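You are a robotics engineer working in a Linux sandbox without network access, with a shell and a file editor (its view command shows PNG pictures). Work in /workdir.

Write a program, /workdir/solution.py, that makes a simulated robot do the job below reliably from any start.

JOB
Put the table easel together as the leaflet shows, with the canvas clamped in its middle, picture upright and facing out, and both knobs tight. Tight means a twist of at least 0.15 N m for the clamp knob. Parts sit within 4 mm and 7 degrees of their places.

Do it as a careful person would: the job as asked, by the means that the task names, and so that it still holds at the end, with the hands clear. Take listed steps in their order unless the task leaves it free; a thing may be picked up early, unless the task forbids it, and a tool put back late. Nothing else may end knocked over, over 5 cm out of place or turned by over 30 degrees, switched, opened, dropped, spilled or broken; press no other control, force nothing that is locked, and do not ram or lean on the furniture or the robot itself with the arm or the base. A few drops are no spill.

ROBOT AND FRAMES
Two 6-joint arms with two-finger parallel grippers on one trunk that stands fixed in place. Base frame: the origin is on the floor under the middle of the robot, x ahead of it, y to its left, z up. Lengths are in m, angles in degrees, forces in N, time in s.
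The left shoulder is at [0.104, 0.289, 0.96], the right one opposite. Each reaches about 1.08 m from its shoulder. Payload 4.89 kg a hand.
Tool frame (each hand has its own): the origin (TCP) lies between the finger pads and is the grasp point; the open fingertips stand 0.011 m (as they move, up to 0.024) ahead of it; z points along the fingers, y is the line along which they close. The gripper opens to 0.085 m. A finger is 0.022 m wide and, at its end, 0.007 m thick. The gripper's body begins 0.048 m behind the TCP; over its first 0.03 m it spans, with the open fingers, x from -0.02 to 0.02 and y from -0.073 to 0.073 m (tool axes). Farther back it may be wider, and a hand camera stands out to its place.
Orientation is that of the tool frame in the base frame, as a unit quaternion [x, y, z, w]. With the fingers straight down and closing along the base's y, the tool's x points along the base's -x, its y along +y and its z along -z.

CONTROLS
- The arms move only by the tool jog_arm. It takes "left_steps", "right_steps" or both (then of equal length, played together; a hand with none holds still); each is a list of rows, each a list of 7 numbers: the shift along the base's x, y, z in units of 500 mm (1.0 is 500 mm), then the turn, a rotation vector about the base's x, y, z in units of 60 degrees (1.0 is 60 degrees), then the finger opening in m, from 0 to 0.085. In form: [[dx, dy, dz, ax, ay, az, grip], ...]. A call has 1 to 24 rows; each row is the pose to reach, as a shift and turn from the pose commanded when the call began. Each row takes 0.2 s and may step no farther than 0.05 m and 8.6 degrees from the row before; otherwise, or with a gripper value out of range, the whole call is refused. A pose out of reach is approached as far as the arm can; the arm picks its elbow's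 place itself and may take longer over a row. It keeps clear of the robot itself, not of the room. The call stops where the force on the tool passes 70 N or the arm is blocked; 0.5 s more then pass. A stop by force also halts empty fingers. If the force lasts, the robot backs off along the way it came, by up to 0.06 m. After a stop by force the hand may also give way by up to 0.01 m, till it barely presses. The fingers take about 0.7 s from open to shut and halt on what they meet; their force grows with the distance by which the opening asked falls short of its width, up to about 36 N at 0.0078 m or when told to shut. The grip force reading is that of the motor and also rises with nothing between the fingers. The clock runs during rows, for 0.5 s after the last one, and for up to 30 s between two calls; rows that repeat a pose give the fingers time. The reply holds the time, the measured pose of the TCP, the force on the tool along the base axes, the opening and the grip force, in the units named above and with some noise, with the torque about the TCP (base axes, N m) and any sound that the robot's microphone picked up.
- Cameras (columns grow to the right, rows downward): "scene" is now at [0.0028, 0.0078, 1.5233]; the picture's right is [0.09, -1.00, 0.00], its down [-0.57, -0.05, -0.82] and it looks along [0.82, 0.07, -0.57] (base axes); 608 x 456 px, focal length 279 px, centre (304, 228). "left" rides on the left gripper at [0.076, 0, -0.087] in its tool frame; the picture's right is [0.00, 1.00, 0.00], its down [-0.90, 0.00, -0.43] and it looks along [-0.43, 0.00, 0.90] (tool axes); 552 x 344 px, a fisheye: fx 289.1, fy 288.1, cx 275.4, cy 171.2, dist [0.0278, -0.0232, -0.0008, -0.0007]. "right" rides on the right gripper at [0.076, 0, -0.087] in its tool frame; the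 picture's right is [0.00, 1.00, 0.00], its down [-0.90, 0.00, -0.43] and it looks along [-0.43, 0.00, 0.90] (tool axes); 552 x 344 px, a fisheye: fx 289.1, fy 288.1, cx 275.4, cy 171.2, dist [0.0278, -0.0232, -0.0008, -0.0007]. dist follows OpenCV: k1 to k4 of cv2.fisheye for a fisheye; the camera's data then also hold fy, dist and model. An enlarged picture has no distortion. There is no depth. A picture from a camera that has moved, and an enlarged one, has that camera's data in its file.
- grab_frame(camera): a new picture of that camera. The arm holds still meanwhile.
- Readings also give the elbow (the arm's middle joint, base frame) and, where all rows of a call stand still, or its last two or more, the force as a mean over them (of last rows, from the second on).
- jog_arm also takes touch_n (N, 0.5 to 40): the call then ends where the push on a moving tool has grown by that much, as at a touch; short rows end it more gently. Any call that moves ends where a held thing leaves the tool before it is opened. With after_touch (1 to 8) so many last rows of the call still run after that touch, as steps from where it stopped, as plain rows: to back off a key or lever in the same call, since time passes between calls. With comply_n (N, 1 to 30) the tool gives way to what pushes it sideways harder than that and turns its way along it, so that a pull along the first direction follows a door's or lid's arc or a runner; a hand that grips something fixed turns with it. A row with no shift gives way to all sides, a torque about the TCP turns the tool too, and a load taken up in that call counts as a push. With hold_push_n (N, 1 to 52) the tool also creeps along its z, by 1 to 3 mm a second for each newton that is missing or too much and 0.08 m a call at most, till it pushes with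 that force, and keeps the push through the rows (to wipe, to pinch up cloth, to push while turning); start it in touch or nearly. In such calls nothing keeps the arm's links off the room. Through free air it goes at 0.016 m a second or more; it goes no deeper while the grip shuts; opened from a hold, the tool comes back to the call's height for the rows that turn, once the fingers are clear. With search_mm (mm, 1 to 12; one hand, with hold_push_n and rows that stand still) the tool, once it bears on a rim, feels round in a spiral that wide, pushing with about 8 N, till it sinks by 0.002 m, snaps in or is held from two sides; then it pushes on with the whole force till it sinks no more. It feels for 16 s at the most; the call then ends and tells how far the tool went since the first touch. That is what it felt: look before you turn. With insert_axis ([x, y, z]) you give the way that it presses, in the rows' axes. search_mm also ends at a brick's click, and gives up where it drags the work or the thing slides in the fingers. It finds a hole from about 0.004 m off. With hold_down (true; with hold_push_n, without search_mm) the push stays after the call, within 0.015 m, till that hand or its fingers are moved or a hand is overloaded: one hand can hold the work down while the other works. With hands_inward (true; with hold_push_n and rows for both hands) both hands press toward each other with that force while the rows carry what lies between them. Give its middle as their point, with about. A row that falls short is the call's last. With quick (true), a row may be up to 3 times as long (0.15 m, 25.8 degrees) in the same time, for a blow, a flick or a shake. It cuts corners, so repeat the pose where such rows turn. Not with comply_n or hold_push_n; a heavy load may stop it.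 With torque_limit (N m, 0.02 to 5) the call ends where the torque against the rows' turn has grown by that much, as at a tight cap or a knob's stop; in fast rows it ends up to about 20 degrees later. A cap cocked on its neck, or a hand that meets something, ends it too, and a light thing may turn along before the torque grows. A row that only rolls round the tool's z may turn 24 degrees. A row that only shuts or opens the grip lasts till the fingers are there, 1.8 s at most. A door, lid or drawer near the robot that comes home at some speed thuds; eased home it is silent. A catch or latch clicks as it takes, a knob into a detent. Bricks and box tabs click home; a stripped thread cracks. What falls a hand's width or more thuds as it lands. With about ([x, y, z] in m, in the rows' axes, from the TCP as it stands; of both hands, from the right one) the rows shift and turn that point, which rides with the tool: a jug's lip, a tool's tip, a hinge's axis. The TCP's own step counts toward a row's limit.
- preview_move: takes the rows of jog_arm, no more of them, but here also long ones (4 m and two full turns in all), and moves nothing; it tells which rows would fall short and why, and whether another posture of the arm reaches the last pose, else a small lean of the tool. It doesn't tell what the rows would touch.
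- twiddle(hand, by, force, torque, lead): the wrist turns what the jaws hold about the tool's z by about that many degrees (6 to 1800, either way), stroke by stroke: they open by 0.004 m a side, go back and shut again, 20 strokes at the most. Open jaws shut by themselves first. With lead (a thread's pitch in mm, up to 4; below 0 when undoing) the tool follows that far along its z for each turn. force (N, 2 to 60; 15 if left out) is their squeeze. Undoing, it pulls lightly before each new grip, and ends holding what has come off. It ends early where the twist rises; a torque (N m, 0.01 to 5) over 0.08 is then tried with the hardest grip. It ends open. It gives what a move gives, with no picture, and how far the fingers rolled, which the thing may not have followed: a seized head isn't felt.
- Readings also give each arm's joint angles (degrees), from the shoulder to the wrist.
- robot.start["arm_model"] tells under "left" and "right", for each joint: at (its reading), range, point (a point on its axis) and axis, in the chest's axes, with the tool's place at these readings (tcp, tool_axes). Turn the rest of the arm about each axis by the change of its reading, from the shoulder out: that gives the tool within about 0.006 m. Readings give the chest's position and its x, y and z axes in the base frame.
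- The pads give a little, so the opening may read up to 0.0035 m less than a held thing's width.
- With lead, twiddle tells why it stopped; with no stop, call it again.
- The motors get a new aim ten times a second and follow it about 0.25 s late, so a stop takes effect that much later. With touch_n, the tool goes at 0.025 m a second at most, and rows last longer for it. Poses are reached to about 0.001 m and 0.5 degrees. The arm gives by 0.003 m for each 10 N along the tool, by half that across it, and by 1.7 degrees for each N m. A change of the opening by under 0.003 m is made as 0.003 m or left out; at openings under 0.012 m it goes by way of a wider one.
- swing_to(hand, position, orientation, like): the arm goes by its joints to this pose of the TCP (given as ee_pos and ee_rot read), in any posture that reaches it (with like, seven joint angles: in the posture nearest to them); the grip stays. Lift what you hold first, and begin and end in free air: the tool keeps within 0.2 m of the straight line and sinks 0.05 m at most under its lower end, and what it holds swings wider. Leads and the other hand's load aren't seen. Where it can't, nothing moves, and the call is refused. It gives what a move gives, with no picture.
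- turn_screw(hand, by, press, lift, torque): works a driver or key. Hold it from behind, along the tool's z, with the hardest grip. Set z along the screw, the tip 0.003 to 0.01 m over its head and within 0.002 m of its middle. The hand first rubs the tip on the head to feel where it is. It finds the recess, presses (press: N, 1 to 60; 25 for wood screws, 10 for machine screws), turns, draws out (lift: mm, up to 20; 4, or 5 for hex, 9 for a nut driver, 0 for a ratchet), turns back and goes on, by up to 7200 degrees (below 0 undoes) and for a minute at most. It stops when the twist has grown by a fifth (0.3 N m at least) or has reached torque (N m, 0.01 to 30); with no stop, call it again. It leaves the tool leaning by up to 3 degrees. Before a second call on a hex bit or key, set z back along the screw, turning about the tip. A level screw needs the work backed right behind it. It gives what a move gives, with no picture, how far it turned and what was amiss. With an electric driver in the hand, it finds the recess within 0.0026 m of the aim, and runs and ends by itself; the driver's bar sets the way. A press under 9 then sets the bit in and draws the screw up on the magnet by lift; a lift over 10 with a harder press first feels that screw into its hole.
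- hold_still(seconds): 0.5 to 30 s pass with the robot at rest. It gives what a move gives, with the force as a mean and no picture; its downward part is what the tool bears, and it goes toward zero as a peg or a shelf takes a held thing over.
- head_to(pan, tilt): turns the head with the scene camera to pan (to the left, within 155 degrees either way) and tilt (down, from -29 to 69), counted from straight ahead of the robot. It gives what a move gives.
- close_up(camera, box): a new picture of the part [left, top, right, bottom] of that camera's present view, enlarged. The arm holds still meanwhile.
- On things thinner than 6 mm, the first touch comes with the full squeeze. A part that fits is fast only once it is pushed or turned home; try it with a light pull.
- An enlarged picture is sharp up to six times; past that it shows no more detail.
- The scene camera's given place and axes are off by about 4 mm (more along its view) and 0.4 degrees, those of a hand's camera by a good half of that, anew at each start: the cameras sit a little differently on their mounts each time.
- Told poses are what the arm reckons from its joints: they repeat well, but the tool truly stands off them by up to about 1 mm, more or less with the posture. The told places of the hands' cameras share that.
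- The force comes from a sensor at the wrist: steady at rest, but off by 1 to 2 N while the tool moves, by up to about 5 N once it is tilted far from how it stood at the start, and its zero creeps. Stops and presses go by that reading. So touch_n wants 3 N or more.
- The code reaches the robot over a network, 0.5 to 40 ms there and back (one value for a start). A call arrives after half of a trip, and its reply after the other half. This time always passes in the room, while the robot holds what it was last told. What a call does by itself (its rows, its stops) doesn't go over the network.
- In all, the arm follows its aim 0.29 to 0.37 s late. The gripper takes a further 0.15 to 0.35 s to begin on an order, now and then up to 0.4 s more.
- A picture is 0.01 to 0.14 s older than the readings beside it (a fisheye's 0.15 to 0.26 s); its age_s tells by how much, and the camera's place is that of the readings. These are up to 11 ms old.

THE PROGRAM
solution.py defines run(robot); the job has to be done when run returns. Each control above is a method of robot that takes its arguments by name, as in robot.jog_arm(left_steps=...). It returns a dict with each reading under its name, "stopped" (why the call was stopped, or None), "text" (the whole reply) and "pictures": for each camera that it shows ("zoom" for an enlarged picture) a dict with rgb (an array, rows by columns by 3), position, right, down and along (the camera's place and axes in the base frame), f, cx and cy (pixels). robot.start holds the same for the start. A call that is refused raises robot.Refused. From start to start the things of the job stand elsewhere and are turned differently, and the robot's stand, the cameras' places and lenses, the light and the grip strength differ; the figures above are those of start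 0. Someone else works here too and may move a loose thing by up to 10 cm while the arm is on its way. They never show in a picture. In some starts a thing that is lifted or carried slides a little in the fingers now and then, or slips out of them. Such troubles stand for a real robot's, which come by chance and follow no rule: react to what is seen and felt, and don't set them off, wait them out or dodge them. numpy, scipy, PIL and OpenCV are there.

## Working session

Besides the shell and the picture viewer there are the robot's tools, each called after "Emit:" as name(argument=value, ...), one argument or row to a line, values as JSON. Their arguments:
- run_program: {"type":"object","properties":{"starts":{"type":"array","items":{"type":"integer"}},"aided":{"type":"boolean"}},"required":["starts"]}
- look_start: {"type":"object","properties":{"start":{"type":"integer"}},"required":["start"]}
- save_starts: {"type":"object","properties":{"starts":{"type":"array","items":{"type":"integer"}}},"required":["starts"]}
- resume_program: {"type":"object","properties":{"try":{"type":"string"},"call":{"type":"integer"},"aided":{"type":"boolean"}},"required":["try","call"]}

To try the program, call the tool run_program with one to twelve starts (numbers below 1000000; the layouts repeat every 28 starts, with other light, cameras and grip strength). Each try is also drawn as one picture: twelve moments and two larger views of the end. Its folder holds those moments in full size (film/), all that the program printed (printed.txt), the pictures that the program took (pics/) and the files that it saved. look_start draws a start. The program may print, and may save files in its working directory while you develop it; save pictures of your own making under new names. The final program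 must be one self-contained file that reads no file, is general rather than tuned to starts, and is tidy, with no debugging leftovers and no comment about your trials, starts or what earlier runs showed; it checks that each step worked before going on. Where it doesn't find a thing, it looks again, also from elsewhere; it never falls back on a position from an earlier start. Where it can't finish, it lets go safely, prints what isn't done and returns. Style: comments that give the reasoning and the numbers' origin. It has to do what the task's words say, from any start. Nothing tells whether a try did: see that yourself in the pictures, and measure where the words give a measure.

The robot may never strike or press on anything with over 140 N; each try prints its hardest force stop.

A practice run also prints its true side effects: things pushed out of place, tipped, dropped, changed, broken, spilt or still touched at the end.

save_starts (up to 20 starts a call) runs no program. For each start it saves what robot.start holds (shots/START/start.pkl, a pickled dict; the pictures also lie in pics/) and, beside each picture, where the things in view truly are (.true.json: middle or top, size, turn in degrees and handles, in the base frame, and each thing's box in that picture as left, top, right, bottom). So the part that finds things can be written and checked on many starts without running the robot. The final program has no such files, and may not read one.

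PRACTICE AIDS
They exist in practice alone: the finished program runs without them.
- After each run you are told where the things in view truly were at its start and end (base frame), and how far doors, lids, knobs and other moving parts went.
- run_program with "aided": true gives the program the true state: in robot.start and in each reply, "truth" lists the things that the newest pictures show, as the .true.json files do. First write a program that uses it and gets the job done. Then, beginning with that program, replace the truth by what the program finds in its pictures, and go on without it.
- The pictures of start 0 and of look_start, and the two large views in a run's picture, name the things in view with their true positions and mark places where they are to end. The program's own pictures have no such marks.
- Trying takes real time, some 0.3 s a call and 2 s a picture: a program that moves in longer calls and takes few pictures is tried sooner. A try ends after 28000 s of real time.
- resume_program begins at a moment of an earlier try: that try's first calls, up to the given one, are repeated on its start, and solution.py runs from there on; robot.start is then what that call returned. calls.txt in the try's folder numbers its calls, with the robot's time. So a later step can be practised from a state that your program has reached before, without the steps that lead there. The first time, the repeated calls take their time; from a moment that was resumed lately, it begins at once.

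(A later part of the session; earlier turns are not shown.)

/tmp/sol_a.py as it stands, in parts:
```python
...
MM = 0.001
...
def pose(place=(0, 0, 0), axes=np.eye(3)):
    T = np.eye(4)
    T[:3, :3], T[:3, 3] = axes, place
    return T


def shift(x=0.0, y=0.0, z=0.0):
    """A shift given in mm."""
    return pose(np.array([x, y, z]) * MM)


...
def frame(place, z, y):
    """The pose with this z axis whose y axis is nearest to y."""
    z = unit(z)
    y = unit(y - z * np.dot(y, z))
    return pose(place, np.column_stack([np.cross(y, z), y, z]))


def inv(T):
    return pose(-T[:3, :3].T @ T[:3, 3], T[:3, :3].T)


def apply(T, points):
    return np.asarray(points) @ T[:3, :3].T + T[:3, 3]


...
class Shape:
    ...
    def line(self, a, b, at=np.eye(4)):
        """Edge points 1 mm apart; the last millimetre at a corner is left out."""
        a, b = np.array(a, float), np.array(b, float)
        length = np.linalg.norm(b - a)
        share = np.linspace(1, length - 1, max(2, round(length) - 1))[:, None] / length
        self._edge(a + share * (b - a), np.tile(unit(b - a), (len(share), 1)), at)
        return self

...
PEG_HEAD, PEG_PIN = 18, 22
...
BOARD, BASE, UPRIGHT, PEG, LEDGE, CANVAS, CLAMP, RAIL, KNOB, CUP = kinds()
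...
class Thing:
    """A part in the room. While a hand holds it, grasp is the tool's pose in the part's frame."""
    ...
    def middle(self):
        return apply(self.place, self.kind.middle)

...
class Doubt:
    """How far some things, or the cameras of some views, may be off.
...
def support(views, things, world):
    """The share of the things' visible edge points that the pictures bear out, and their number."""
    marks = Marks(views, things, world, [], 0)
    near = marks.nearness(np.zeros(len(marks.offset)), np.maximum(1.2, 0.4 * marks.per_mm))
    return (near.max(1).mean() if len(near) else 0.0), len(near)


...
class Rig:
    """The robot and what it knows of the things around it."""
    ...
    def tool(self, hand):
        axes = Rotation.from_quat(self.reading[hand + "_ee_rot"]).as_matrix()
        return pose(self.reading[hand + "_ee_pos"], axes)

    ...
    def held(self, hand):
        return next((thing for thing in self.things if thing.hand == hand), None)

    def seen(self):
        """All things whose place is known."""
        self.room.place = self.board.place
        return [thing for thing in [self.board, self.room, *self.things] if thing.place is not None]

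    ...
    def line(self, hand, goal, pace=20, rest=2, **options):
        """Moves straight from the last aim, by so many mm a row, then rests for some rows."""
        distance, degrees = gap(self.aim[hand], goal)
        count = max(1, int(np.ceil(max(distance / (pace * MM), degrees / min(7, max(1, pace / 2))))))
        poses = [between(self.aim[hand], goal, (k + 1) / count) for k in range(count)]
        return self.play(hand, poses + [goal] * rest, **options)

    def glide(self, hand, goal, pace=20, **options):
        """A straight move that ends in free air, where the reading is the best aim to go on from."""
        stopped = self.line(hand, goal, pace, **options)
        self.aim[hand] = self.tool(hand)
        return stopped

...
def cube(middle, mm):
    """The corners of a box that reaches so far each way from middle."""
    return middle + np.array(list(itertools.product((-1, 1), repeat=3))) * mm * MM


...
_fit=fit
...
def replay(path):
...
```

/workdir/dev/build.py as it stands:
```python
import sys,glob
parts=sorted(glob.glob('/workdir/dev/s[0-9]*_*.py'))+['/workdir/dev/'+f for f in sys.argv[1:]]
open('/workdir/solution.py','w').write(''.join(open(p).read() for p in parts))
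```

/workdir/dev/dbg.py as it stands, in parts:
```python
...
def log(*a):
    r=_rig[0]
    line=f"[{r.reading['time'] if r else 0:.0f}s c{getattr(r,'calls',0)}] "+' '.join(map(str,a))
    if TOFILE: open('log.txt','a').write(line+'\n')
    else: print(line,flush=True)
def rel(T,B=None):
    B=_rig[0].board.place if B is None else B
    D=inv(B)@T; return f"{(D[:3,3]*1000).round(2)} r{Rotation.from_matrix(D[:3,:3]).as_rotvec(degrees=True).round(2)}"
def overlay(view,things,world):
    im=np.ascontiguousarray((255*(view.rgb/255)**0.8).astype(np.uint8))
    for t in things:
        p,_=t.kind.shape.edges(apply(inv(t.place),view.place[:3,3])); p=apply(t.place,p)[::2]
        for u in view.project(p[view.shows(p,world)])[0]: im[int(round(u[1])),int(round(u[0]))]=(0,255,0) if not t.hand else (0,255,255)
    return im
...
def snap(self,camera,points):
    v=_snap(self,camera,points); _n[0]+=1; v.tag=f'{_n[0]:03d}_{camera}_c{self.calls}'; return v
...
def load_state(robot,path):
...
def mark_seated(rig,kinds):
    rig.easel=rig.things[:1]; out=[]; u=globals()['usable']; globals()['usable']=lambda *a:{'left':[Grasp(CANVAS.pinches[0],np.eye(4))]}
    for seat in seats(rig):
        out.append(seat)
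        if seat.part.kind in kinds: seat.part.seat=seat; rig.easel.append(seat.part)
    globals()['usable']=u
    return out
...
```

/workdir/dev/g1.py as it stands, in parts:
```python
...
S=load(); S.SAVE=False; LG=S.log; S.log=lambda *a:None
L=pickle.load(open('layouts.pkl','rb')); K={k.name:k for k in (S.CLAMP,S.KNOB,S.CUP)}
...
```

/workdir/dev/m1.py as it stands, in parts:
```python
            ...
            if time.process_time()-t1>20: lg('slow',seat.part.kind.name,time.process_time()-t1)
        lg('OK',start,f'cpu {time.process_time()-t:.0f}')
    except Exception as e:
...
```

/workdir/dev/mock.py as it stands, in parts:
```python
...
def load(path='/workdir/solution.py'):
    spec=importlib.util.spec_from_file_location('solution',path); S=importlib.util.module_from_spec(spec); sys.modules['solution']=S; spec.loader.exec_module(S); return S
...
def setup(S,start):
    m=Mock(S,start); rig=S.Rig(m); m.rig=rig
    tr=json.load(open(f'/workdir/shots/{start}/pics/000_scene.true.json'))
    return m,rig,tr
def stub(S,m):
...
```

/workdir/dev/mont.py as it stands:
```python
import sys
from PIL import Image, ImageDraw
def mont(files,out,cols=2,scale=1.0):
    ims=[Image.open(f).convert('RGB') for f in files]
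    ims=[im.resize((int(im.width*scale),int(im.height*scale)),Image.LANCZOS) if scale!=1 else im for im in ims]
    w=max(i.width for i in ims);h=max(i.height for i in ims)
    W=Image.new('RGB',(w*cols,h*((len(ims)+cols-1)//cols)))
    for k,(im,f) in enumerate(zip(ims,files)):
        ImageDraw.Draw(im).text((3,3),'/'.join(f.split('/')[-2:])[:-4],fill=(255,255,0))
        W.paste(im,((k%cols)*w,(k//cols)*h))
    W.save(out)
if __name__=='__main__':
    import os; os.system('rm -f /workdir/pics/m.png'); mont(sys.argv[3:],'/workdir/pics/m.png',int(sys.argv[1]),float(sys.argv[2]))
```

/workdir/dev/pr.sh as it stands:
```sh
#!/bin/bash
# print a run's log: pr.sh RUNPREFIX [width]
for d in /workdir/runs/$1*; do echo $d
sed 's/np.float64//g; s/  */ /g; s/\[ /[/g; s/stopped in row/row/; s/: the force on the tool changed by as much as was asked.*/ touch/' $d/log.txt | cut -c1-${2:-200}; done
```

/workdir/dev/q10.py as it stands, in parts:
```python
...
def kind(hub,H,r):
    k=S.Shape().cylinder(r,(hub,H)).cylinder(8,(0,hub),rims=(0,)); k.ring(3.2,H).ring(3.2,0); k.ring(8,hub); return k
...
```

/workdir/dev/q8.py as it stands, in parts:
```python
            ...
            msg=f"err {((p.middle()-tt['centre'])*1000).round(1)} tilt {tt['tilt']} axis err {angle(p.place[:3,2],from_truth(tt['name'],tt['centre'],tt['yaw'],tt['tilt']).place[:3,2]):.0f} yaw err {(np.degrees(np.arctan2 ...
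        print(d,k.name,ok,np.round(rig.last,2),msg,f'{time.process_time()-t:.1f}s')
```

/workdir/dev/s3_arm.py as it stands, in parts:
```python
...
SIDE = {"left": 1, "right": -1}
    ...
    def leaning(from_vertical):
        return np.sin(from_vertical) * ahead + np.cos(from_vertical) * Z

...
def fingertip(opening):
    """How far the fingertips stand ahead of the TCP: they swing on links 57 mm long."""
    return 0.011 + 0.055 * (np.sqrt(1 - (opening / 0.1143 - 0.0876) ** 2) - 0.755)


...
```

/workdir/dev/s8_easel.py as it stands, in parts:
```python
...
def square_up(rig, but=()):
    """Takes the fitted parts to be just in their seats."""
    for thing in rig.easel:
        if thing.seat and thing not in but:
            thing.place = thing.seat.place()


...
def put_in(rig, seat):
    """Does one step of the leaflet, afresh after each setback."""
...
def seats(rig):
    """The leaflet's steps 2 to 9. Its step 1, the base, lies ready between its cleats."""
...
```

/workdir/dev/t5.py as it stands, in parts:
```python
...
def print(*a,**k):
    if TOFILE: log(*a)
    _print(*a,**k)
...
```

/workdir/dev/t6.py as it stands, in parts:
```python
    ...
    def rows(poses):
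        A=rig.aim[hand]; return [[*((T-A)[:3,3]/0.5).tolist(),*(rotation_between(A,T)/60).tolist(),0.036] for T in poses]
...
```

```bash
cd /workdir/dev; cat t8.py | head -40; cat > t11.py <<'EOF'
def run(robot):
    rig=load_state(robot,'/workdir/runs/031_start92/state8.pkl')
    for h in SIDE: rig.aim[h]=rig.tool(h)
    rig.opening['left']=0
    mark_seated(rig,[UPRIGHT,PEG,LEDGE,CANVAS,CLAMP,RAIL,KNOB]); square_up(rig)
    log(rig.reading['text'])
    log('left',rel(rig.tool('left')),'right',rel(rig.tool('right')))
    def shots(k):
        for c in ('scene','left','right'):
            p=robot.grab_frame(camera=c)['pictures'][c]; _Image.fromarray(p['rgb']).save(f's{k}_{c}.png')
        v=rig.snap('scene',cube(apply(rig.board.place,(0.03,0,0.16)),(120,120,170))); _Image.fromarray(overlay(v,rig.easel,rig.seen())).save(f's{k}_zoom.png')
    shots(0)
    peg=[t for t in rig.easel if t.kind is PEG][0]
    T=peg.seat.place() @ frame((PEG_HEAD + 30) * MM * Z, leaning(105), Y) @ pose((11 * MM, 0, -fingertip(0)))
    log('goal',rel(T))
    rig.line('left',T,3,touch_n=6)
    log(rig.reading['text']); log('left',rel(rig.tool('left')))
    shots(1)
EOF
python3 build.py dbg.py t3.py t11.py
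```

```text
def run(robot):
    rig=load_state(robot,'/workdir/runs/021_start58/state7.pkl'); rig.aim={h:rig.tool(h) for h in SIDE}; rig.opening={h:rig.width(h) for h in SIDE}
    ss=mark_seated(rig,(UPRIGHT,PEG,LEDGE,CANVAS,CLAMP,RAIL)); seat=ss[8]; _cur[0]=seat; square_up(rig); seat.part.place=seat.at(-0.15)
    seat.to_go=THREAD_TURNS*360-45; _k[0]=8
    for seat in ss[8:]:
        put_in(rig,seat)
        if seat.part.kind is KNOB: settle_pegs(rig)
    clear_away(rig)
```

Emit:
resume_program(
  try="031_start92",
  call=920,
  aided=true,
)

```text
start 92: the program ran to its end; ended at 2093 s after 9 calls; force stops 0; side effects: ea ledge is still touched; picture: runs/032_start92/film.png
truly, at the start (base frame, m): easel upright middle [0.835, 0.306, 0.757], turned -90.0 degrees; ledge peg middle [0.715, 0.151, 0.768], turned -90.0 degrees; easel upright middle [0.835, 0.246, 0.757], turned -90.0 degrees; ledge peg middle [0.715, 0.051, 0.768], turned -90.0 degrees; easel ledge middle [0.805, 0.377, 0.753], turned 0.0 degrees; painted canvas middle [0.945, -0.179, 0.807], turned -90.0 degrees; canvas clamp middle [0.84, -0.241, 0.753], turned 81.0 degrees; easel top rail middle [0.805, 0.466, 0.748], turned 0.0 degrees; rinsing cup middle [0.765, -0.201, 0.763], turned -134.0 degrees; clamp knob middle [0.785, -0.099, 0.75], turned 132.0 degrees; clamp knob middle [0.663, -0.071, 0.741], turned -2.0 degrees; easel base middle [0.872, 0.101, 0.776], turned -90.0 degrees; easel parts board middle [0.835, 0.101, 0.75], turned -90.0 degrees; easel leaflet middle [1.102, 0.321, 0.863], turned -90.0 degrees; manikin hand middle [0.805, -0.384, 0.764], turned -90.0 degrees
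truly, at the end (base frame, m): easel upright middle [0.902, 0.154, 0.919], turned -105.0 degrees; ledge peg middle [0.883, 0.161, 0.849], turned 81.0 degrees; easel upright middle [0.873, 0.049, 0.917], turned -105.0 degrees; ledge peg middle [0.854, 0.055, 0.847], turned 77.0 degrees; easel ledge middle [0.869, 0.107, 0.866], turned -105.0 degrees; painted canvas middle [0.876, 0.104, 0.936], turned -105.0 degrees; canvas clamp middle [0.896, 0.099, 1.003], turned -105.0 degrees; easel top rail middle [0.914, 0.094, 1.046], turned -105.0 degrees; rinsing cup middle [0.765, -0.201, 0.763], turned -134.0 degrees; clamp knob middle [0.9, 0.039, 1.059], turned 83.0 degrees; clamp knob middle [0.929, 0.145, 1.061], turned 29.0 degrees; easel base middle [0.852, 0.114, 0.779], turned -105.0 degrees; easel parts board middle [0.835, 0.101, 0.75], turned -90.0 degrees; easel leaflet middle [1.102, 0.321, 0.863], turned -90.0 degrees; manikin waist middle [0.723, -0.479, 0.751], turned -90.0 degrees
```

```bash
cd /workdir/dev; cat g1.py; cat s0_head.py; sed -n 1,55p s3_arm.py; ./pr.sh 031_start89 170 | grep -B6 -A8 "ledge slipped" | cut -c1-170
```

```text
"""planner-only test of taking up the loose parts"""
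from mock import *
S=load(); S.SAVE=False; LG=S.log; S.log=lambda *a:None
L=pickle.load(open('layouts.pkl','rb')); K={k.name:k for k in (S.CLAMP,S.KNOB,S.CUP)}
SPARE={'clamp':S.shift(-30,-230,7),'knob':S.shift(140,-170),'cup':S.shift(-120,-380)}
def stage(k,i,loose=None,board=None):
    """rig with part i of layout k due"""
    m,rig,_=setup(S,k); stub(S,m); rig.searching=False
    for hand in S.SIDE: rig.glide(hand, S.frame((0.47, S.SIDE[hand] * 0.5, 1.08), -S.Z, S.Y), 42)
    B=L[k]['board'] if board is None else board; rig.board.place=B; rig.things=[S.Thing(kd,B@at) for kd,at in S.PRESENTED]; rig.easel=rig.things[:1]
    loose=[S.Thing(K[n],T) for n,T in (L[k]['loose'] if loose is None else loose)]; part=loose[i]; loose=[part]+[t for t in loose if t is not part]
    for n,c in(('clamp',1),('cup',1),('knob',2)):
        rig.things+=([t for t in loose if t.kind is K[n]]+[S.Thing(K[n]) for _ in range(2)])[:c]
    u=S.usable; S.usable=lambda *a:{'left':[S.Grasp(S.CANVAS.pinches[0],np.eye(4))]}
    for seat in S.seats(rig):
        if seat.part is part: break
        seat.part.place=seat.place(); seat.part.seat=seat; rig.easel.append(seat.part)
    S.usable=u; S._cur[0]=seat
    return m,rig,seat
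def trial(rig,seat):
    """fetch in the mock; returns the story"""
    story=[]; S.log=lambda *a:story.append(a); t=time.process_time()
    try: S.square_up(rig); S.fetch(rig,seat.part,S.usable(rig,seat)); r='ok'
    except S.Setback as e: r='FAIL '+str(e)
    S.log=lambda *a:None
    words=[{'take':'T','any_hold':'any','handed to':'pass','set_down':'down'}.get(a[0],'CLASH%s'%a[2] if a[0]=='MOCK clash' else None) for a in story]
    return ' '.join(filter(None,words))+f' {r} {time.process_time()-t:.0f}s'
if __name__=='__main__':
  for k in [int(a) for a in sys.argv[1:]] or range(28):
    for i,(n,T) in enumerate(L[k]['loose']):
        m,rig,seat=stage(k,i); part=seat.part
        print(k,n,(S.apply(S.inv(rig.board.place)@part.place,part.kind.middle)*1000).round(),round(S.angle(part.place[:3,2],S.Z)),end=' ')
        print(trial(rig,seat),flush=True)
"""Puts the table easel together, in the order of its leaflet."""
import contextlib
import functools
import itertools

import cv2
import numpy as np
from scipy.spatial.distance import cdist
from scipy.spatial.transform import Rotation

MM = 0.001
X, Y, Z = np.eye(3)
RANDOM = np.random.default_rng(0)


# ---------------------------------------------------------------------------
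# Poses (4 x 4 matrices, lengths in m, angles in degrees)
# ---------------------------------------------------------------------------

def unit(v):
    v = np.asarray(v, float)
    return v / np.linalg.norm(v, axis=-1, keepdims=True)


def pose(place=(0, 0, 0), axes=np.eye(3)):
    T = np.eye(4)
    T[:3, :3], T[:3, 3] = axes, place
    return T


def shift(x=0.0, y=0.0, z=0.0):
    """A shift given in mm."""
    return pose(np.array([x, y, z]) * MM)


def turn(axis, degrees):
    return pose(axes=Rotation.from_rotvec(unit(axis) * degrees, degrees=True).as_matrix())


def frame(place, z, y):
    """The pose with this z axis whose y axis is nearest to y."""
    z = unit(z)
    y = unit(y - z * np.dot(y, z))
    return pose(place, np.column_stack([np.cross(y, z), y, z]))


def inv(T):
    return pose(-T[:3, :3].T @ T[:3, 3], T[:3, :3].T)


def apply(T, points):
    return np.asarray(points) @ T[:3, :3].T + T[:3, 3]


def moved(T, by):
    """T shifted along the axes that it is given in."""
    return pose(T[:3, 3] + by, T[:3, :3])


def twist(step):
    """A small motion: a shift and a rotation vector (radians)."""
    return pose(step[:3], Rotation.from_rotvec(step[3:]).as_matrix())


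def rotation_between(A, B):
    """The rotation vector (degrees) that takes A's axes to B's."""
    return Rotation.from_matrix(B[:3, :3] @ A[:3, :3].T).as_rotvec(degrees=True)


def gap(A, B):
    """Distance (m) and angle (degrees) between two poses."""
    return np.linalg.norm(A[:3, 3] - B[:3, 3]), np.linalg.norm(rotation_between(A, B))


def between(A, B, share):
    spin = Rotation.from_rotvec(rotation_between(A, B) * share, degrees=True).as_matrix()
    return pose(A[:3, 3] + share * (B[:3, 3] - A[:3, 3]), spin @ A[:3, :3])


def angle(a, b):
    return np.degrees(np.arccos(np.clip(unit(a) @ unit(b), -1, 1)))


# ---------------------------------------------------------------------------
# The arms: lengths from robot.start["arm_model"], outlines from pictures of one
# hand taken by the other. Joint angles are the six that move, in degrees.
# ---------------------------------------------------------------------------

OTHER = {"left": "right", "right": "left"}
SIDE = {"left": 1, "right": -1}
UPPER_ARM, FOREARM, WRIST_OUT, WRIST_ON, WRIST_TO_TCP = 0.425, 0.392, 0.134, 0.100, 0.242
WIDE_OPEN = 0.085
# The joints' ranges, less a reserve; the elbow never quite straight, the wrist never flipped.
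JOINT_LOW = np.array([-80, -40, 13, -40, 12, -171])
JOINT_HIGH = np.array([80, 100, 155, 255, 161, 171])


def arm_root(hand):
    return np.array([0.06, SIDE[hand] * 0.42, 0.96])


def solve_arm(hand, T):
    """Joint angles for tool poses (..., 4, 4); NaN where the arm can't take the pose."""
    side, x, z = SIDE[hand], T[..., :3, 0], T[..., :3, 2]
    wrist = T[..., :3, 3] - WRIST_TO_TCP * z - arm_root(hand)
    with np.errstate(invalid="ignore"):
        heading = (np.arctan2(wrist[..., 1], wrist[..., 0])
                   + side * np.arcsin(WRIST_OUT / np.hypot(wrist[..., 0], wrist[..., 1])))
        ahead = np.stack([np.cos(heading), np.sin(heading), 0 * heading], -1)
        q5 = np.arccos(-side * (z * np.cross(Z, ahead)).sum(-1))
        pitch = np.arctan2((z * ahead).sum(-1), z[..., 2]) - np.pi / 2
        link = np.sin(pitch)[..., None] * ahead + np.cos(pitch)[..., None] * Z
        far, high = ((wrist - WRIST_ON * link) * ahead).sum(-1), (wrist - WRIST_ON * link)[..., 2]
        q3 = np.arccos((far ** 2 + high ** 2 - UPPER_ARM ** 2 - FOREARM ** 2)
                       / (2 * UPPER_ARM * FOREARM))
    q2 = np.arctan2(far, high) - np.arctan2(FOREARM * np.sin(q3), UPPER_ARM + FOREARM * np.cos(q3))
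    q4 = (q2 + q3 + np.pi / 2 - pitch + 1.3) % (2 * np.pi) - 1.3
    q6 = -side * np.arctan2((x * np.cross(link, z)).sum(-1), -(x * link).sum(-1))
    q = np.degrees(np.stack([-side * heading, q2, q3, q4, q5, q6], -1))
    return np.where(((q >= JOINT_LOW) & (q <= JOINT_HIGH)).all(-1, keepdims=True), q, np.nan)


def strain(q):
    """Grows as joints near their ends or a singular posture; infinite out of reach."""
    reserve = np.minimum(q - JOINT_LOW, JOINT_HIGH - q)
    return np.nan_to_num((np.maximum(0, 1 - reserve / 25) ** 2).sum(-1), nan=np.inf)


def arm_at(hand, q):
    """The tool's pose at these joint angles, and balls round the links with 5 mm to spare."""
    side = SIDE[hand]
    q1, q2, q3, q4, q5, q6 = np.radians(q)
    ahead = np.array([np.cos(q1), -side * np.sin(q1), 0])
    inward = np.array([-np.sin(q1), -side * np.cos(q1), 0])

    def leaning(from_vertical):
        return np.sin(from_vertical) * ahead + np.cos(from_vertical) * Z

[506s c204] saved state3.pkl
[506s c204] == usable ledge {'left': [0.43, 0.43], 'right': []} 0.0s
[506s c204] pick ('left', (0.049), '[-8.2 -0. 25.25] r[-127.28 -127.28 -0. ]', array([0., 0., 1.]), 'skew', 0, 'passes', 2) 8.9s
[534s c211] see_lying True [-30.6 284.66 0.29] r[-0.51 0.81 89.97]
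[540s c214] take True left 0.0488 24.1 [-0.39 0. 0.5 ] r[-0. 0.12 -0. ]
[543s c216] STOP jog_arm row 5 (left hand): the held thing left the tool; the commanded pose is now the measured one
[544s c216] Setback: the ledge slipped out of the fingers.
[561s c224] best_fit ledge 2 1 2 0.34 [-35.55 294.97 -6.01] r[1.65 -1.63 94.65]
[561s c224] best_fit ledge 2 1 5 0.37 [-39.94 296.04 -3.94] r[5.21 -4.89 94.61]
[561s c224] best_fit ledge 2 1 8 0.71 [-36.01 248.73 3.13] r[-10.18 9.11 94.28]
[561s c224] confirm ledge True
[561s c224] == usable ledge {'left': [0.43, 0.43], 'right': []} 0.0s
[561s c224] pick ('left', (0.049), '[-8.2 -0. 27.25] r[-127.28 -127.28 -0. ]', array([0., 0., 1.]), 'skew', 0, 'passes', 2) 0.9s
[570s c227] see_lying True [-36.12 249.25 3.64] r[-9.85 9.25 94.31]
[577s c230] take True left 0.0492 24.2 [0.15 0. -0.67] r[0. -0.05 0. ]
```

```bash
cd /workdir/dev; cat > m2.py <<'EOF'
"""where does the load go on its travels? (planner only)"""
from g1 import *
_tr=S.Rig.travel; _pl=S.Rig.play; trace=[]; rows=[]
def play(self,hand,poses,**o):
    p=self.held(hand)
    if p: trace.extend(S.apply(S.inv(self.board.place)@T@S.inv(p.grasp.tool),p.kind.middle)*1000 for T in poses)
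    return _pl(self,hand,poses,**o)
def travel(self,hand,goal):
    p=self.held(hand); trace.clear(); t=time.process_time(); a=p and S.apply(S.inv(self.board.place),p.middle())*1000; _tr(self,hand,goal)
    if p:
        P=np.array(trace); out=(P[:,0]<-140)|(P[:,1]>390)|(P[:,1]<-400)
        rows.append((p.kind.name,len(P),out.sum(),P[:,0].min(),P[:,2].max(),P[:,2].max()-max(a[2],P[-1,2]),time.process_time()-t))
        if '-v' in sys.argv: print(f'  {p.kind.name:9s}{hand:6s}',a.round(),'->',P[-1].round(),'rows',len(P),'out',out.sum(),'minx',P[:,0].min().round(),'y',P[:,1].min().round(),P[:,1].max().round(),'maxz',P[:,2].max().round(),f'{time.process_time()-t:.1f}s',flush=True)
S.Rig.play=play; S.Rig.travel=travel; S.screw_down=lambda rig,seat,*a:setattr(seat,'firm',2) or setattr(seat.part,'place',seat.place())
for k in [int(a) for a in sys.argv[1:] if a[0]!='-']:
    m,rig,_=setup(S,k); stub(S,m); rig.searching=False; t=time.process_time()
    for hand in S.SIDE: rig.glide(hand, S.frame((0.47, S.SIDE[hand] * 0.5, 1.08), -S.Z, S.Y), 42)
    B=L[k]['board']; rig.board.place=B; rig.things=[S.Thing(kd,B@at) for kd,at in S.PRESENTED]; rig.easel=rig.things[:1]
    loose=[S.Thing(K[n],T) for n,T in L[k]['loose']]
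    for n,c,spare in(('clamp',1,[S.shift(-30,-230,7)]),('cup',1,[S.shift(-120,-380)]),('knob',2,[S.shift(-120,-150),S.shift(140,-170)])):
        rig.things+=([x for x in loose if x.kind is K[n]]+[S.Thing(K[n],B@s) for s in spare])[:c]
    S.log=lambda *a: print(*a) if 'MOCK' in str(a[0]) or 'Setback' in str(a[0]) else None
    try:
        for seat in S.seats(rig): S.put_in(rig,seat)
        print('OK',k,B[:2,3].round(3),f'cpu {time.process_time()-t:.0f}',flush=True)
    except S.Setback as e: print('FAIL',k,e)
for n in dict.fromkeys(r[0] for r in rows):
    R=np.array([r[1:] for r in rows if r[0]==n]); print(f'{n:9s} travels {len(R)} rows {R[:,0].sum():.0f} out {R[:,1].sum():.0f} minx {R[:,2].min():.0f} rise mean {R[:,4].mean():.0f} max {R[:,4].max():.0f} cpu mean {R[:,5].mean():.1f} max {R[:,5].max():.1f}')
EOF
python3 build.py dbg.py t3.py t5.py; PYTHONPATH=.:$PYTHONPATH python3 m2.py -v 2 12
```

```text
  upright  left   [ -0. 145.  50.] -> [ 82. -55. 237.] rows 21 out 0 minx 10.0 y -55.0 145.0 maxz 317.0 1.9s
  upright  left   [ -0. 205.  50.] -> [ 82.  55. 237.] rows 22 out 0 minx -39.0 y 55.0 206.0 maxz 317.0 1.8s
  peg      left   [-120.  -50.   61.] -> [ 12. -55. 111.] rows 27 out 0 minx -135.0 y -67.0 -52.0 maxz 111.0 0.9s
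  peg      left   [-120.   50.   61.] -> [ 12.  55. 111.] rows 28 out 1 minx -141.0 y 42.0 55.0 maxz 111.0 0.9s
  ledge    left   [-30. 276.  46.] -> [-101. -229.  103.] rows 30 out 5 minx -181.0 y -231.0 278.0 maxz 104.0 3.7s
  ledge    right  [-101. -229.  103.] -> [-95.  32. 177.] rows 31 out 0 minx -100.0 y -229.0 33.0 maxz 257.0 2.4s
  ledge    left   [-95.  32. 177.] -> [ 95.   0. 356.] rows 45 out 0 minx -85.0 y 0.0 143.0 maxz 436.0 4.7s
  canvas   right  [ 110. -280.  100.] -> [ 41.   0. 230.] rows 23 out 0 minx 4.0 y -321.0 0.0 maxz 293.0 2.5s
  clamp    left   [ -15. -283.   43.] -> [ -95. -106.  109.] rows 10 out 0 minx -95.0 y -262.0 -106.0 maxz 109.0 0.2s
  clamp    right  [ -95. -106.  109.] -> [ 93.   0. 349.] rows 16 out 0 minx -95.0 y -106.0 1.0 maxz 356.0 0.9s
  top rail left   [-30. 365.  41.] -> [ -39. -219.   91.] rows 35 out 0 minx -39.0 y -219.0 357.0 maxz 340.0 3.8s
  top rail right  [ -39. -219.   91.] -> [ -44. -133.  103.] rows 7 out 0 minx -44.0 y -202.0 -133.0 maxz 103.0 0.1s
  top rail left   [ -44. -133.  103.] -> [102.  -0. 349.] rows 18 out 0 minx -43.0 y -134.0 -0.0 maxz 362.0 2.1s
  knob     left   [ -90. -150.   43.] -> [101. -55. 347.] rows 20 out 0 minx -83.0 y -150.0 -55.0 maxz 387.0 1.9s
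  knob     right  [ 153. -305.   44.] -> [ -94. -335.   48.] rows 14 out 0 minx -94.0 y -335.0 -304.0 maxz 68.0 0.6s
  knob     left   [ -94. -335.   43.] -> [101.  55. 347.] rows 28 out 0 minx -94.0 y -336.0 55.0 maxz 387.0 1.5s
  cup      right  [  50. -256.   56.] -> [-22.   0.  66.] rows 27 out 0 minx -45.0 y -255.0 0.0 maxz 99.0 2.3s
OK 2 [0.79 0.2 ] cpu 107
  upright  left   [ -0. 145.  50.] -> [ 82. -55. 237.] rows 25 out 0 minx -0.0 y -55.0 145.0 maxz 277.0 1.9s
  upright  left   [ -0. 205.  50.] -> [ 82.  55. 237.] rows 21 out 0 minx -37.0 y 55.0 206.0 maxz 317.0 2.1s
  peg      left   [-120.  -50.   61.] -> [ 12. -55. 111.] rows 28 out 0 minx -129.0 y -70.0 -53.0 maxz 111.0 0.7s
  peg      left   [-120.   50.   61.] -> [ 12.  55. 111.] rows 27 out 0 minx -132.0 y 42.0 55.0 maxz 111.0 0.9s
  ledge    left   [-30. 276.  46.] -> [-44. -44. 110.] rows 22 out 0 minx -44.0 y -44.0 259.0 maxz 144.0 1.1s
  ledge    right  [-44. -44. 110.] -> [-108.  -50.  151.] rows 18 out 0 minx -108.0 y -50.0 -43.0 maxz 151.0 0.8s
  ledge    left   [-108.  -50.  151.] -> [ 95.  -0. 356.] rows 43 out 5 minx -156.0 y -50.0 0.0 maxz 370.0 2.5s
  canvas   right  [ 105. -280.  100.] -> [ -73. -300.  116.] rows 11 out 0 minx -73.0 y -300.0 -286.0 maxz 125.0 0.5s
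  canvas   left   [ -73. -300.  116.] -> [ 23.  -0. 228.] rows 24 out 0 minx -72.0 y -300.0 1.0 maxz 229.0 3.9s
  clamp    right  [ -89. -253.   43.] -> [-106.  -16.   95.] rows 10 out 0 minx -106.0 y -223.0 -16.0 maxz 95.0 0.1s
  clamp    left   [-106.  -16.   95.] -> [ 93.   0. 349.] rows 19 out 0 minx -105.0 y -16.0 0.0 maxz 363.0 1.8s
  top rail left   [-30. 365.  41.] -> [-103.  -84.  103.] rows 25 out 0 minx -103.0 y -84.0 365.0 maxz 103.0 0.8s
  top rail right  [-103.  -84.  103.] -> [-89.   7.  93.] rows 10 out 0 minx -98.0 y -69.0 7.0 maxz 97.0 0.1s
  top rail left   [-89.   7.  93.] -> [102.   0. 349.] rows 20 out 0 minx -121.0 y -1.0 8.0 maxz 363.0 1.8s
  knob     right  [  12. -338.   44.] -> [ -34. -270.   96.] rows 23 out 0 minx -34.0 y -334.0 -270.0 maxz 96.0 0.2s
  knob     left   [ -34. -270.   96.] -> [101. -55. 347.] rows 19 out 0 minx -33.0 y -270.0 -55.0 maxz 387.0 1.1s
  knob     right  [  64. -271.   44.] -> [-105. -121.   48.] rows 13 out 0 minx -105.0 y -254.0 -121.0 maxz 48.0 0.1s
  knob     left   [-105. -121.   43.] -> [101.  55. 347.] rows 21 out 0 minx -105.0 y -121.0 55.0 maxz 387.0 2.1s
  cup      left   [ -98. -378.   57.] -> [-22.  -0.  66.] rows 16 out 0 minx -85.0 y -353.0 -0.0 maxz 66.0 0.2s
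OK 12 [0.89 0.15] cpu 91
upright   travels 4 rows 89 out 0 minx -39 rise mean 70 max 80 cpu mean 1.9 max 2.1
peg       travels 4 rows 110 out 1 minx -141 rise mean 0 max 0 cpu mean 0.8 max 0.9
ledge     travels 6 rows 189 out 10 minx -181 rise mean 35 max 80 cpu mean 2.5 max 4.7
canvas    travels 3 rows 58 out 0 minx -73 rise mean 24 max 63 cpu mean 2.3 max 3.9
clamp     travels 4 rows 55 out 0 minx -106 rise mean 5 max 14 cpu mean 0.7 max 1.8
top rail  travels 6 rows 115 out 0 minx -121 rise mean 45 max 249 cpu mean 1.4 max 3.8
knob      travels 7 rows 138 out 0 minx -105 rise mean 26 max 40 cpu mean 1.1 max 2.1
cup       travels 2 rows 43 out 0 minx -85 rise mean 16 max 33 cpu mean 1.3 max 2.3
```

```bash
cd /workdir/dev; sed -n 95,271p s4_vision.py
```

```text
    def narrow(self, mm, degrees):
        """Takes on a smaller size, so that the next fit hands the motion on to other doubts."""
        sigma = np.r_[np.ones(3) * mm * MM, np.ones(3) * np.radians(degrees)]
        self.step, self.sigma = self.step * self.sigma / sigma, sigma

    def advance(self, step):
        before = inv(self.motion())
        self.step = self.step + step
        for member in self.members:
            if self.of_camera:
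                member.place = member.place @ before @ self.motion()
            else:
                member.place = self.about @ self.motion() @ before @ inv(self.about) @ member.place

    def effect(self, view, thing, points, slopes):
        """Pixels by which a unit step moves the thing's edge points across their edges."""
        if (view if self.of_camera else thing) not in self.members:
            return np.zeros((len(points), 6))
        about, sign = (view.place, -1) if self.of_camera else (self.about, 1)
        slopes = slopes @ about[:3, :3]
        return sign * np.hstack([slopes, np.cross(apply(inv(about), points), slopes)]) * self.sigma


def camera_doubt(view):
    """What is left after calibration. Along the view it also stands for errors in the parts' sizes."""
    return Doubt([view], (0.5, 0.5, 1.5), 0.1)


class Marks:
    """For the visible edge points of things: the picture's edges that lie across from them."""

    PER_POINT = 4

    def __init__(self, views, things, world, doubts, spread):
        found = [self.of(view, thing, world, doubts, spread) for view in views for thing in things]
        found = [columns for columns in found if columns]
        empty = [np.zeros((0, n)) for n in (6 * len(doubts), self.PER_POINT, self.PER_POINT, 1)]
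        self.effect, self.offset, self.weight, self.per_mm = map(np.vstack, zip(empty, *found))
        # Which points belong together, being of one thing in one view.
        self.group = np.repeat(np.arange(len(found)), [len(columns[0]) for columns in found])

    def of(self, view, thing, world, doubts, spread):
        points, tangents = thing.edges(view.place[:3, 3])
        pixels, depth = view.project(points)
        run = view.project(points + tangents * MM)[0] - pixels
        length = np.linalg.norm(run, axis=1)
        # About one point for each 5 px of edge.
        keep = np.diff(np.cumsum(np.minimum(length / 5, 1)) // 1, prepend=0) > 0
        keep[keep] = view.shows(points[keep], world)
        if not keep.any():
            return None
        points, pixels, depth, run = points[keep], pixels[keep], depth[keep], unit(run[keep])
        across = run[:, ::-1] * (1, -1)
        slopes = np.column_stack([across * view.focal, -((pixels - view.centre) * across).sum(1)])
        slopes = slopes / depth[:, None] @ view.place[:3, :3].T
        effect = np.hstack([doubt.effect(view, thing, points, slopes) for doubt in doubts]
                           + [np.zeros((len(points), 0))])

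        reach = np.clip(spread * np.linalg.norm(effect, axis=1), 0, 60)[:, None] + 5
        offsets = np.arange(-int(reach.max()) - 2, int(reach.max()) + 3.0)
        line = pixels[:, None] + offsets[:, None] * across[:, None]
        tones = sum(view.sample(view.tones, line + aside * run[:, None]) for aside in (-2, 0, 2)) / 3
        change = np.linalg.norm(tones[:, 2:] - tones[:, :-2], axis=2)
        before, at, after = change[:, :-2], change[:, 1:-1], change[:, 2:]
        # Peaks of the change, placed between pixels by a parabola. The faint halo
        # that sharpening leaves beside a strong edge is no edge of its own.
        offset = offsets[2:-2] + 0.5 * (before - after) / np.minimum(before - 2 * at + after, -1e-6)
        nearby = cv2.dilate(at, np.ones((1, 7), np.uint8))
        peak = (at >= before) & (at > after) & (at > 0.3 * nearby) & (np.abs(offsets[2:-2]) <= reach)
        weight = np.where(peak, at ** 2 / (at ** 2 + (3 * view.grain) ** 2), 0)
        best = np.argsort(-weight * np.sqrt(at) / (1 + (offset / reach) ** 2), 1)[:, :self.PER_POINT]
        return (effect, np.take_along_axis(offset, best, 1), np.take_along_axis(weight, best, 1),
                (view.focal * MM / depth)[:, None])

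    def nearness(self, moves, blur):
        """How well each edge point, moved by so many pixels, meets each of its marks."""
        return self.weight * np.exp(-0.5 * ((self.offset - moves[..., None]) / blur) ** 2)

    def refine(self, step, so_far, blur):
        """One round of least squares on the nearest marks, held back by the doubts' sizes."""
        near = self.nearness(self.effect @ step, blur)
        target = np.take_along_axis(self.offset, near.argmax(1)[:, None], 1)[:, 0]
        # Neighbouring points share their errors, so each counts as if it were 1.5 px unsure.
        weighted = self.effect * near.max(1)[:, None] / 1.5 ** 2
        return np.linalg.solve(weighted.T @ self.effect + np.eye(len(step)),
                               weighted.T @ target - so_far)

    def search(self, so_far, start, anew):
        """The step that fits best, among many that are drawn round start.

        Only the points picked by anew are matched afresh; the steps are drawn as widely
        as the doubts and the other points' matches allow.
        """
        kept = self.effect * (self.nearness(self.effect @ start, 1.5).max(1) * ~anew)[:, None] / 1.5 ** 2
        spread = np.linalg.cholesky(np.linalg.inv(kept.T @ self.effect + np.eye(len(start))))
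        freedom = self.effect[anew] @ spread
        blur = max(2.0, 0.2 * np.median(np.linalg.norm(freedom, axis=1)))
        # A false match is mostly far off in one or two ways and right in the others.
        ways = np.linalg.svd(freedom, full_matrices=False)[2][:6] @ spread.T
        size = 1200, len(ways)
        steps = start + RANDOM.normal(size=size) * 2.2 * RANDOM.random(size) ** 2 @ ways
        steps[0] = start
        some = np.flatnonzero(anew)[::1 + anew.sum() // 300]
        moves = steps @ self.effect[some].T
        scores = (self.weight[some] / (1 + ((self.offset[some] - moves[..., None]) / blur) ** 2)).max(2)
        scores, results = scores.sum(1), [start]
        for _ in range(12 if anew.all() else 6):
            step = steps[scores.argmax()]
            scores[np.abs(moves - moves[scores.argmax()]).max(1) < 2 * blur] = 0    # much the same step
            for width in np.geomspace(1.5 * blur, 1.2, 8):
                step = self.refine(step, so_far, np.where(anew, width, min(width, 1.5))[:, None])
            results.append(step)
        return max(results, key=lambda step: self.nearness(self.effect @ step, 1.2).max(1).sum()
                   - 0.5 * ((step + so_far) ** 2).sum())


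def fit(views, things, world, doubts):
    """Moves the doubts' members until the things' edges lie on the pictures' edges.

    The doubts are first searched one by one, in their order, then refined together.
    A camera is searched on the things whose own search isn't still to come.
    """
    loose = [thing for doubt in doubts if not doubt.of_camera and not doubt.slight
             for thing in doubt.members]
    for doubt in doubts:
        if doubt.slight:
            continue
        if doubt.of_camera:
            marks = Marks(doubt.members, [t for t in things if t not in loose], world, [doubt], 3)
        else:
            marks = Marks(views, doubt.members, world, [doubt], 3)
            loose = [thing for thing in loose if thing not in doubt.members]
        if len(marks.effect) >= 10:
            doubt.advance(marks.search(doubt.step, np.zeros(6), marks.group >= 0))
    refine(views, things, world, doubts)
    for enough in (0.85, 0.7, 0.7) if len(views) > 1 else ():
        if reconsider(views, things, world, doubts, enough):
            refine(views, things, world, doubts)


def reconsider(views, things, world, doubts, enough):
    """Undoes false matches: what fits a view less than enough is matched afresh, the rest staying.

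    False matches can prop each other up, so that is done for all at once and for each alone.
    Tells whether anything was moved.
    """
    marks = Marks(views, things, world, doubts, 2)
    so_far = np.concatenate([doubt.step for doubt in doubts])
    step = 0 * so_far
    near = marks.nearness(marks.effect @ step, 1.5).max(1)
    poor = [group for group in np.unique(marks.group) if near[marks.group == group].mean() < enough]
    for groups in [poor, *poor] if len(poor) > 1 else poor:
        step = marks.search(so_far, step, np.isin(marks.group, groups))
    for doubt, part in zip(doubts, step.reshape(-1, 6)):
        doubt.advance(part)
    return step.any()


def refine(views, things, world, doubts):
    for blurs in ((4, 3, 2.5, 2), (2, 1.5, 1.2, 1, 1)):
        marks = Marks(views, things, world, doubts, 0.3)
        so_far = np.concatenate([doubt.step for doubt in doubts])
        step = 0 * so_far
        for blur in blurs:
            step = marks.refine(step, so_far, blur)
        for doubt, part in zip(doubts, step.reshape(-1, 6)):
            doubt.advance(part)


def support(views, things, world):
    """The share of the things' visible edge points that the pictures bear out, and their number."""
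    marks = Marks(views, things, world, [], 0)
    near = marks.nearness(np.zeros(len(marks.offset)), np.maximum(1.2, 0.4 * marks.per_mm))
    return (near.max(1).mean() if len(near) else 0.0), len(near)
```

```bash
cd /workdir/runs/032_start92; ls; cat log.txt | cut -c1-200 | grep -v "^left_\|^right_\|^chest"; PYTHONPATH=.:$PYTHONPATH python3 /workdir/dev/mont.py 3 0.8 s0_zoom.png s0_left.png s0_scene.png
```

```text
calls.txt
film
film.png
log.txt
pics
printed.txt
s0_left.png
s0_right.png
s0_scene.png
s0_zoom.png
s1_left.png
s1_right.png
s1_scene.png
s1_zoom.png
solution.py
[2090s c635] time: 2089.9
left joints allow a turn about the tool's z of: [180.0, -160.0]
head pan, tilt: [10.0, 42.0]
[2090s c635] left [-16.48 -43.94 155.97] r[  1.74 113.95  -0.89] right [-365.02 -601.74  338.26] r[ -0.15 179.77  -0.1 ]
[2090s c636] goal [-23.65 -54.28 112.61] r[ -0.07 115.01   0.04]
[2090s c637] STOP jog_arm stopped in row 3 (left hand): the force on the tool changed by as much as was asked; the commanded pose now lies on the row's line, as far along as the tool got
[2092s c637] time: 2092.3
left joints allow a turn about the tool's z of: [180.0, -160.0]
head pan, tilt: [10.0, 42.0]
stopped in row 3 (left hand): the force on the tool changed by as much as was asked; the commanded pose now lies on the row's line, as far along as the tool got
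[2092s c637] left [-16.38 -45.24 155.77] r[  1.2  113.04  -0.21]
```

View /workdir/pics/m.png

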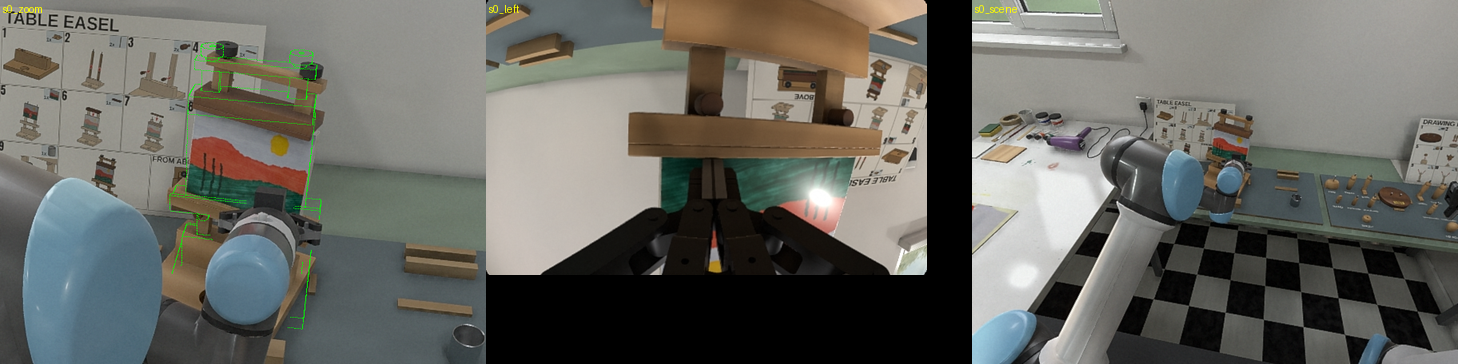

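```bash
cd /workdir/dev; cat > /tmp/c.py <<'EOF'
from mock import *
import glob
S=load(); S.SAVE=False
for d in sorted(glob.glob('/workdir/runs/031_*')):
    out=[]
    for f in sorted(glob.glob(d+'/r*_upright.pkl')):
        rig,views,extra=S.replay(f)
        if len(views)!=1 or len(extra)!=3: continue
        th=[rig.things[i] for i in extra]; knob=th[-1]; v=views[0]
        S._fit([v],th,rig.seen(),[S.Doubt([v],1,0.1),S.Doubt([knob],(0.3,0.3,1.5),(1,1,0.01),knob.place)])
        out.append((v.tag.split('_')[-1],round(S.support([v],th,rig.seen())[0],2),round(S.support([v],th[:2],rig.seen())[0],2)))
    print(d[-7:],' '.join(f'{a}:{b}/{c}' for a,b,c in out))
EOF
PYTHONPATH=.:$PYTHONPATH python3 /tmp/c.py
```

```text
tart100 c459:0.9/0.88 c496:0.93/0.92 c547:0.91/0.93 c598:0.92/0.92 c702:0.9/0.86 c740:0.91/0.9 c790:0.93/0.92
start85 c436:0.95/0.94 c473:0.95/0.95 c523:0.91/0.9 c573:0.92/0.91 c648:0.93/0.92 c686:0.91/0.91 c736:0.93/0.93 c783:0.93/0.92 c830:0.95/0.95 c877:0.95/0.95
start86 
start89 c503:0.95/0.96 c540:0.91/0.91 c591:0.86/0.86 c642:0.9/0.9 c719:0.91/0.9 c759:0.88/0.87 c811:0.88/0.87
start92 c474:0.96/0.97 c511:0.94/0.94 c561:0.93/0.93 c611:0.93/0.93 c701:0.93/0.92 c739:0.95/0.95 c790:0.96/0.96 c837:0.95/0.95 c860:0.58/0.63 c877:0.91/0.91 c894:0.63/0.66 c911:0.92/0.92 c935:0.5/0.5 c952:0.59/0.65
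start95 c448:0.9/0.87 c485:0.93/0.91 c534:0.93/0.9 c585:0.92/0.91 c667:0.95/0.94 c706:0.91/0.89 c757:0.94/0.94
start96 c493:0.88/0.85 c530:0.91/0.89 c580:0.93/0.92 c630:0.92/0.91 c746:0.91/0.89 c783:0.95/0.94 c832:0.92/0.91 c882:0.93/0.93 c921:0.94/0.93 c952:0.94/0.93 c973:0.94/0.93 c1008:0.94/0.93
start99 c430:0.89/0.87 c471:0.86/0.86 c524:0.86/0.85 c574:0.87/0.87 c664:0.9/0.88 c704:0.89/0.89 c756:0.88/0.86 c803:0.88/0.87
```

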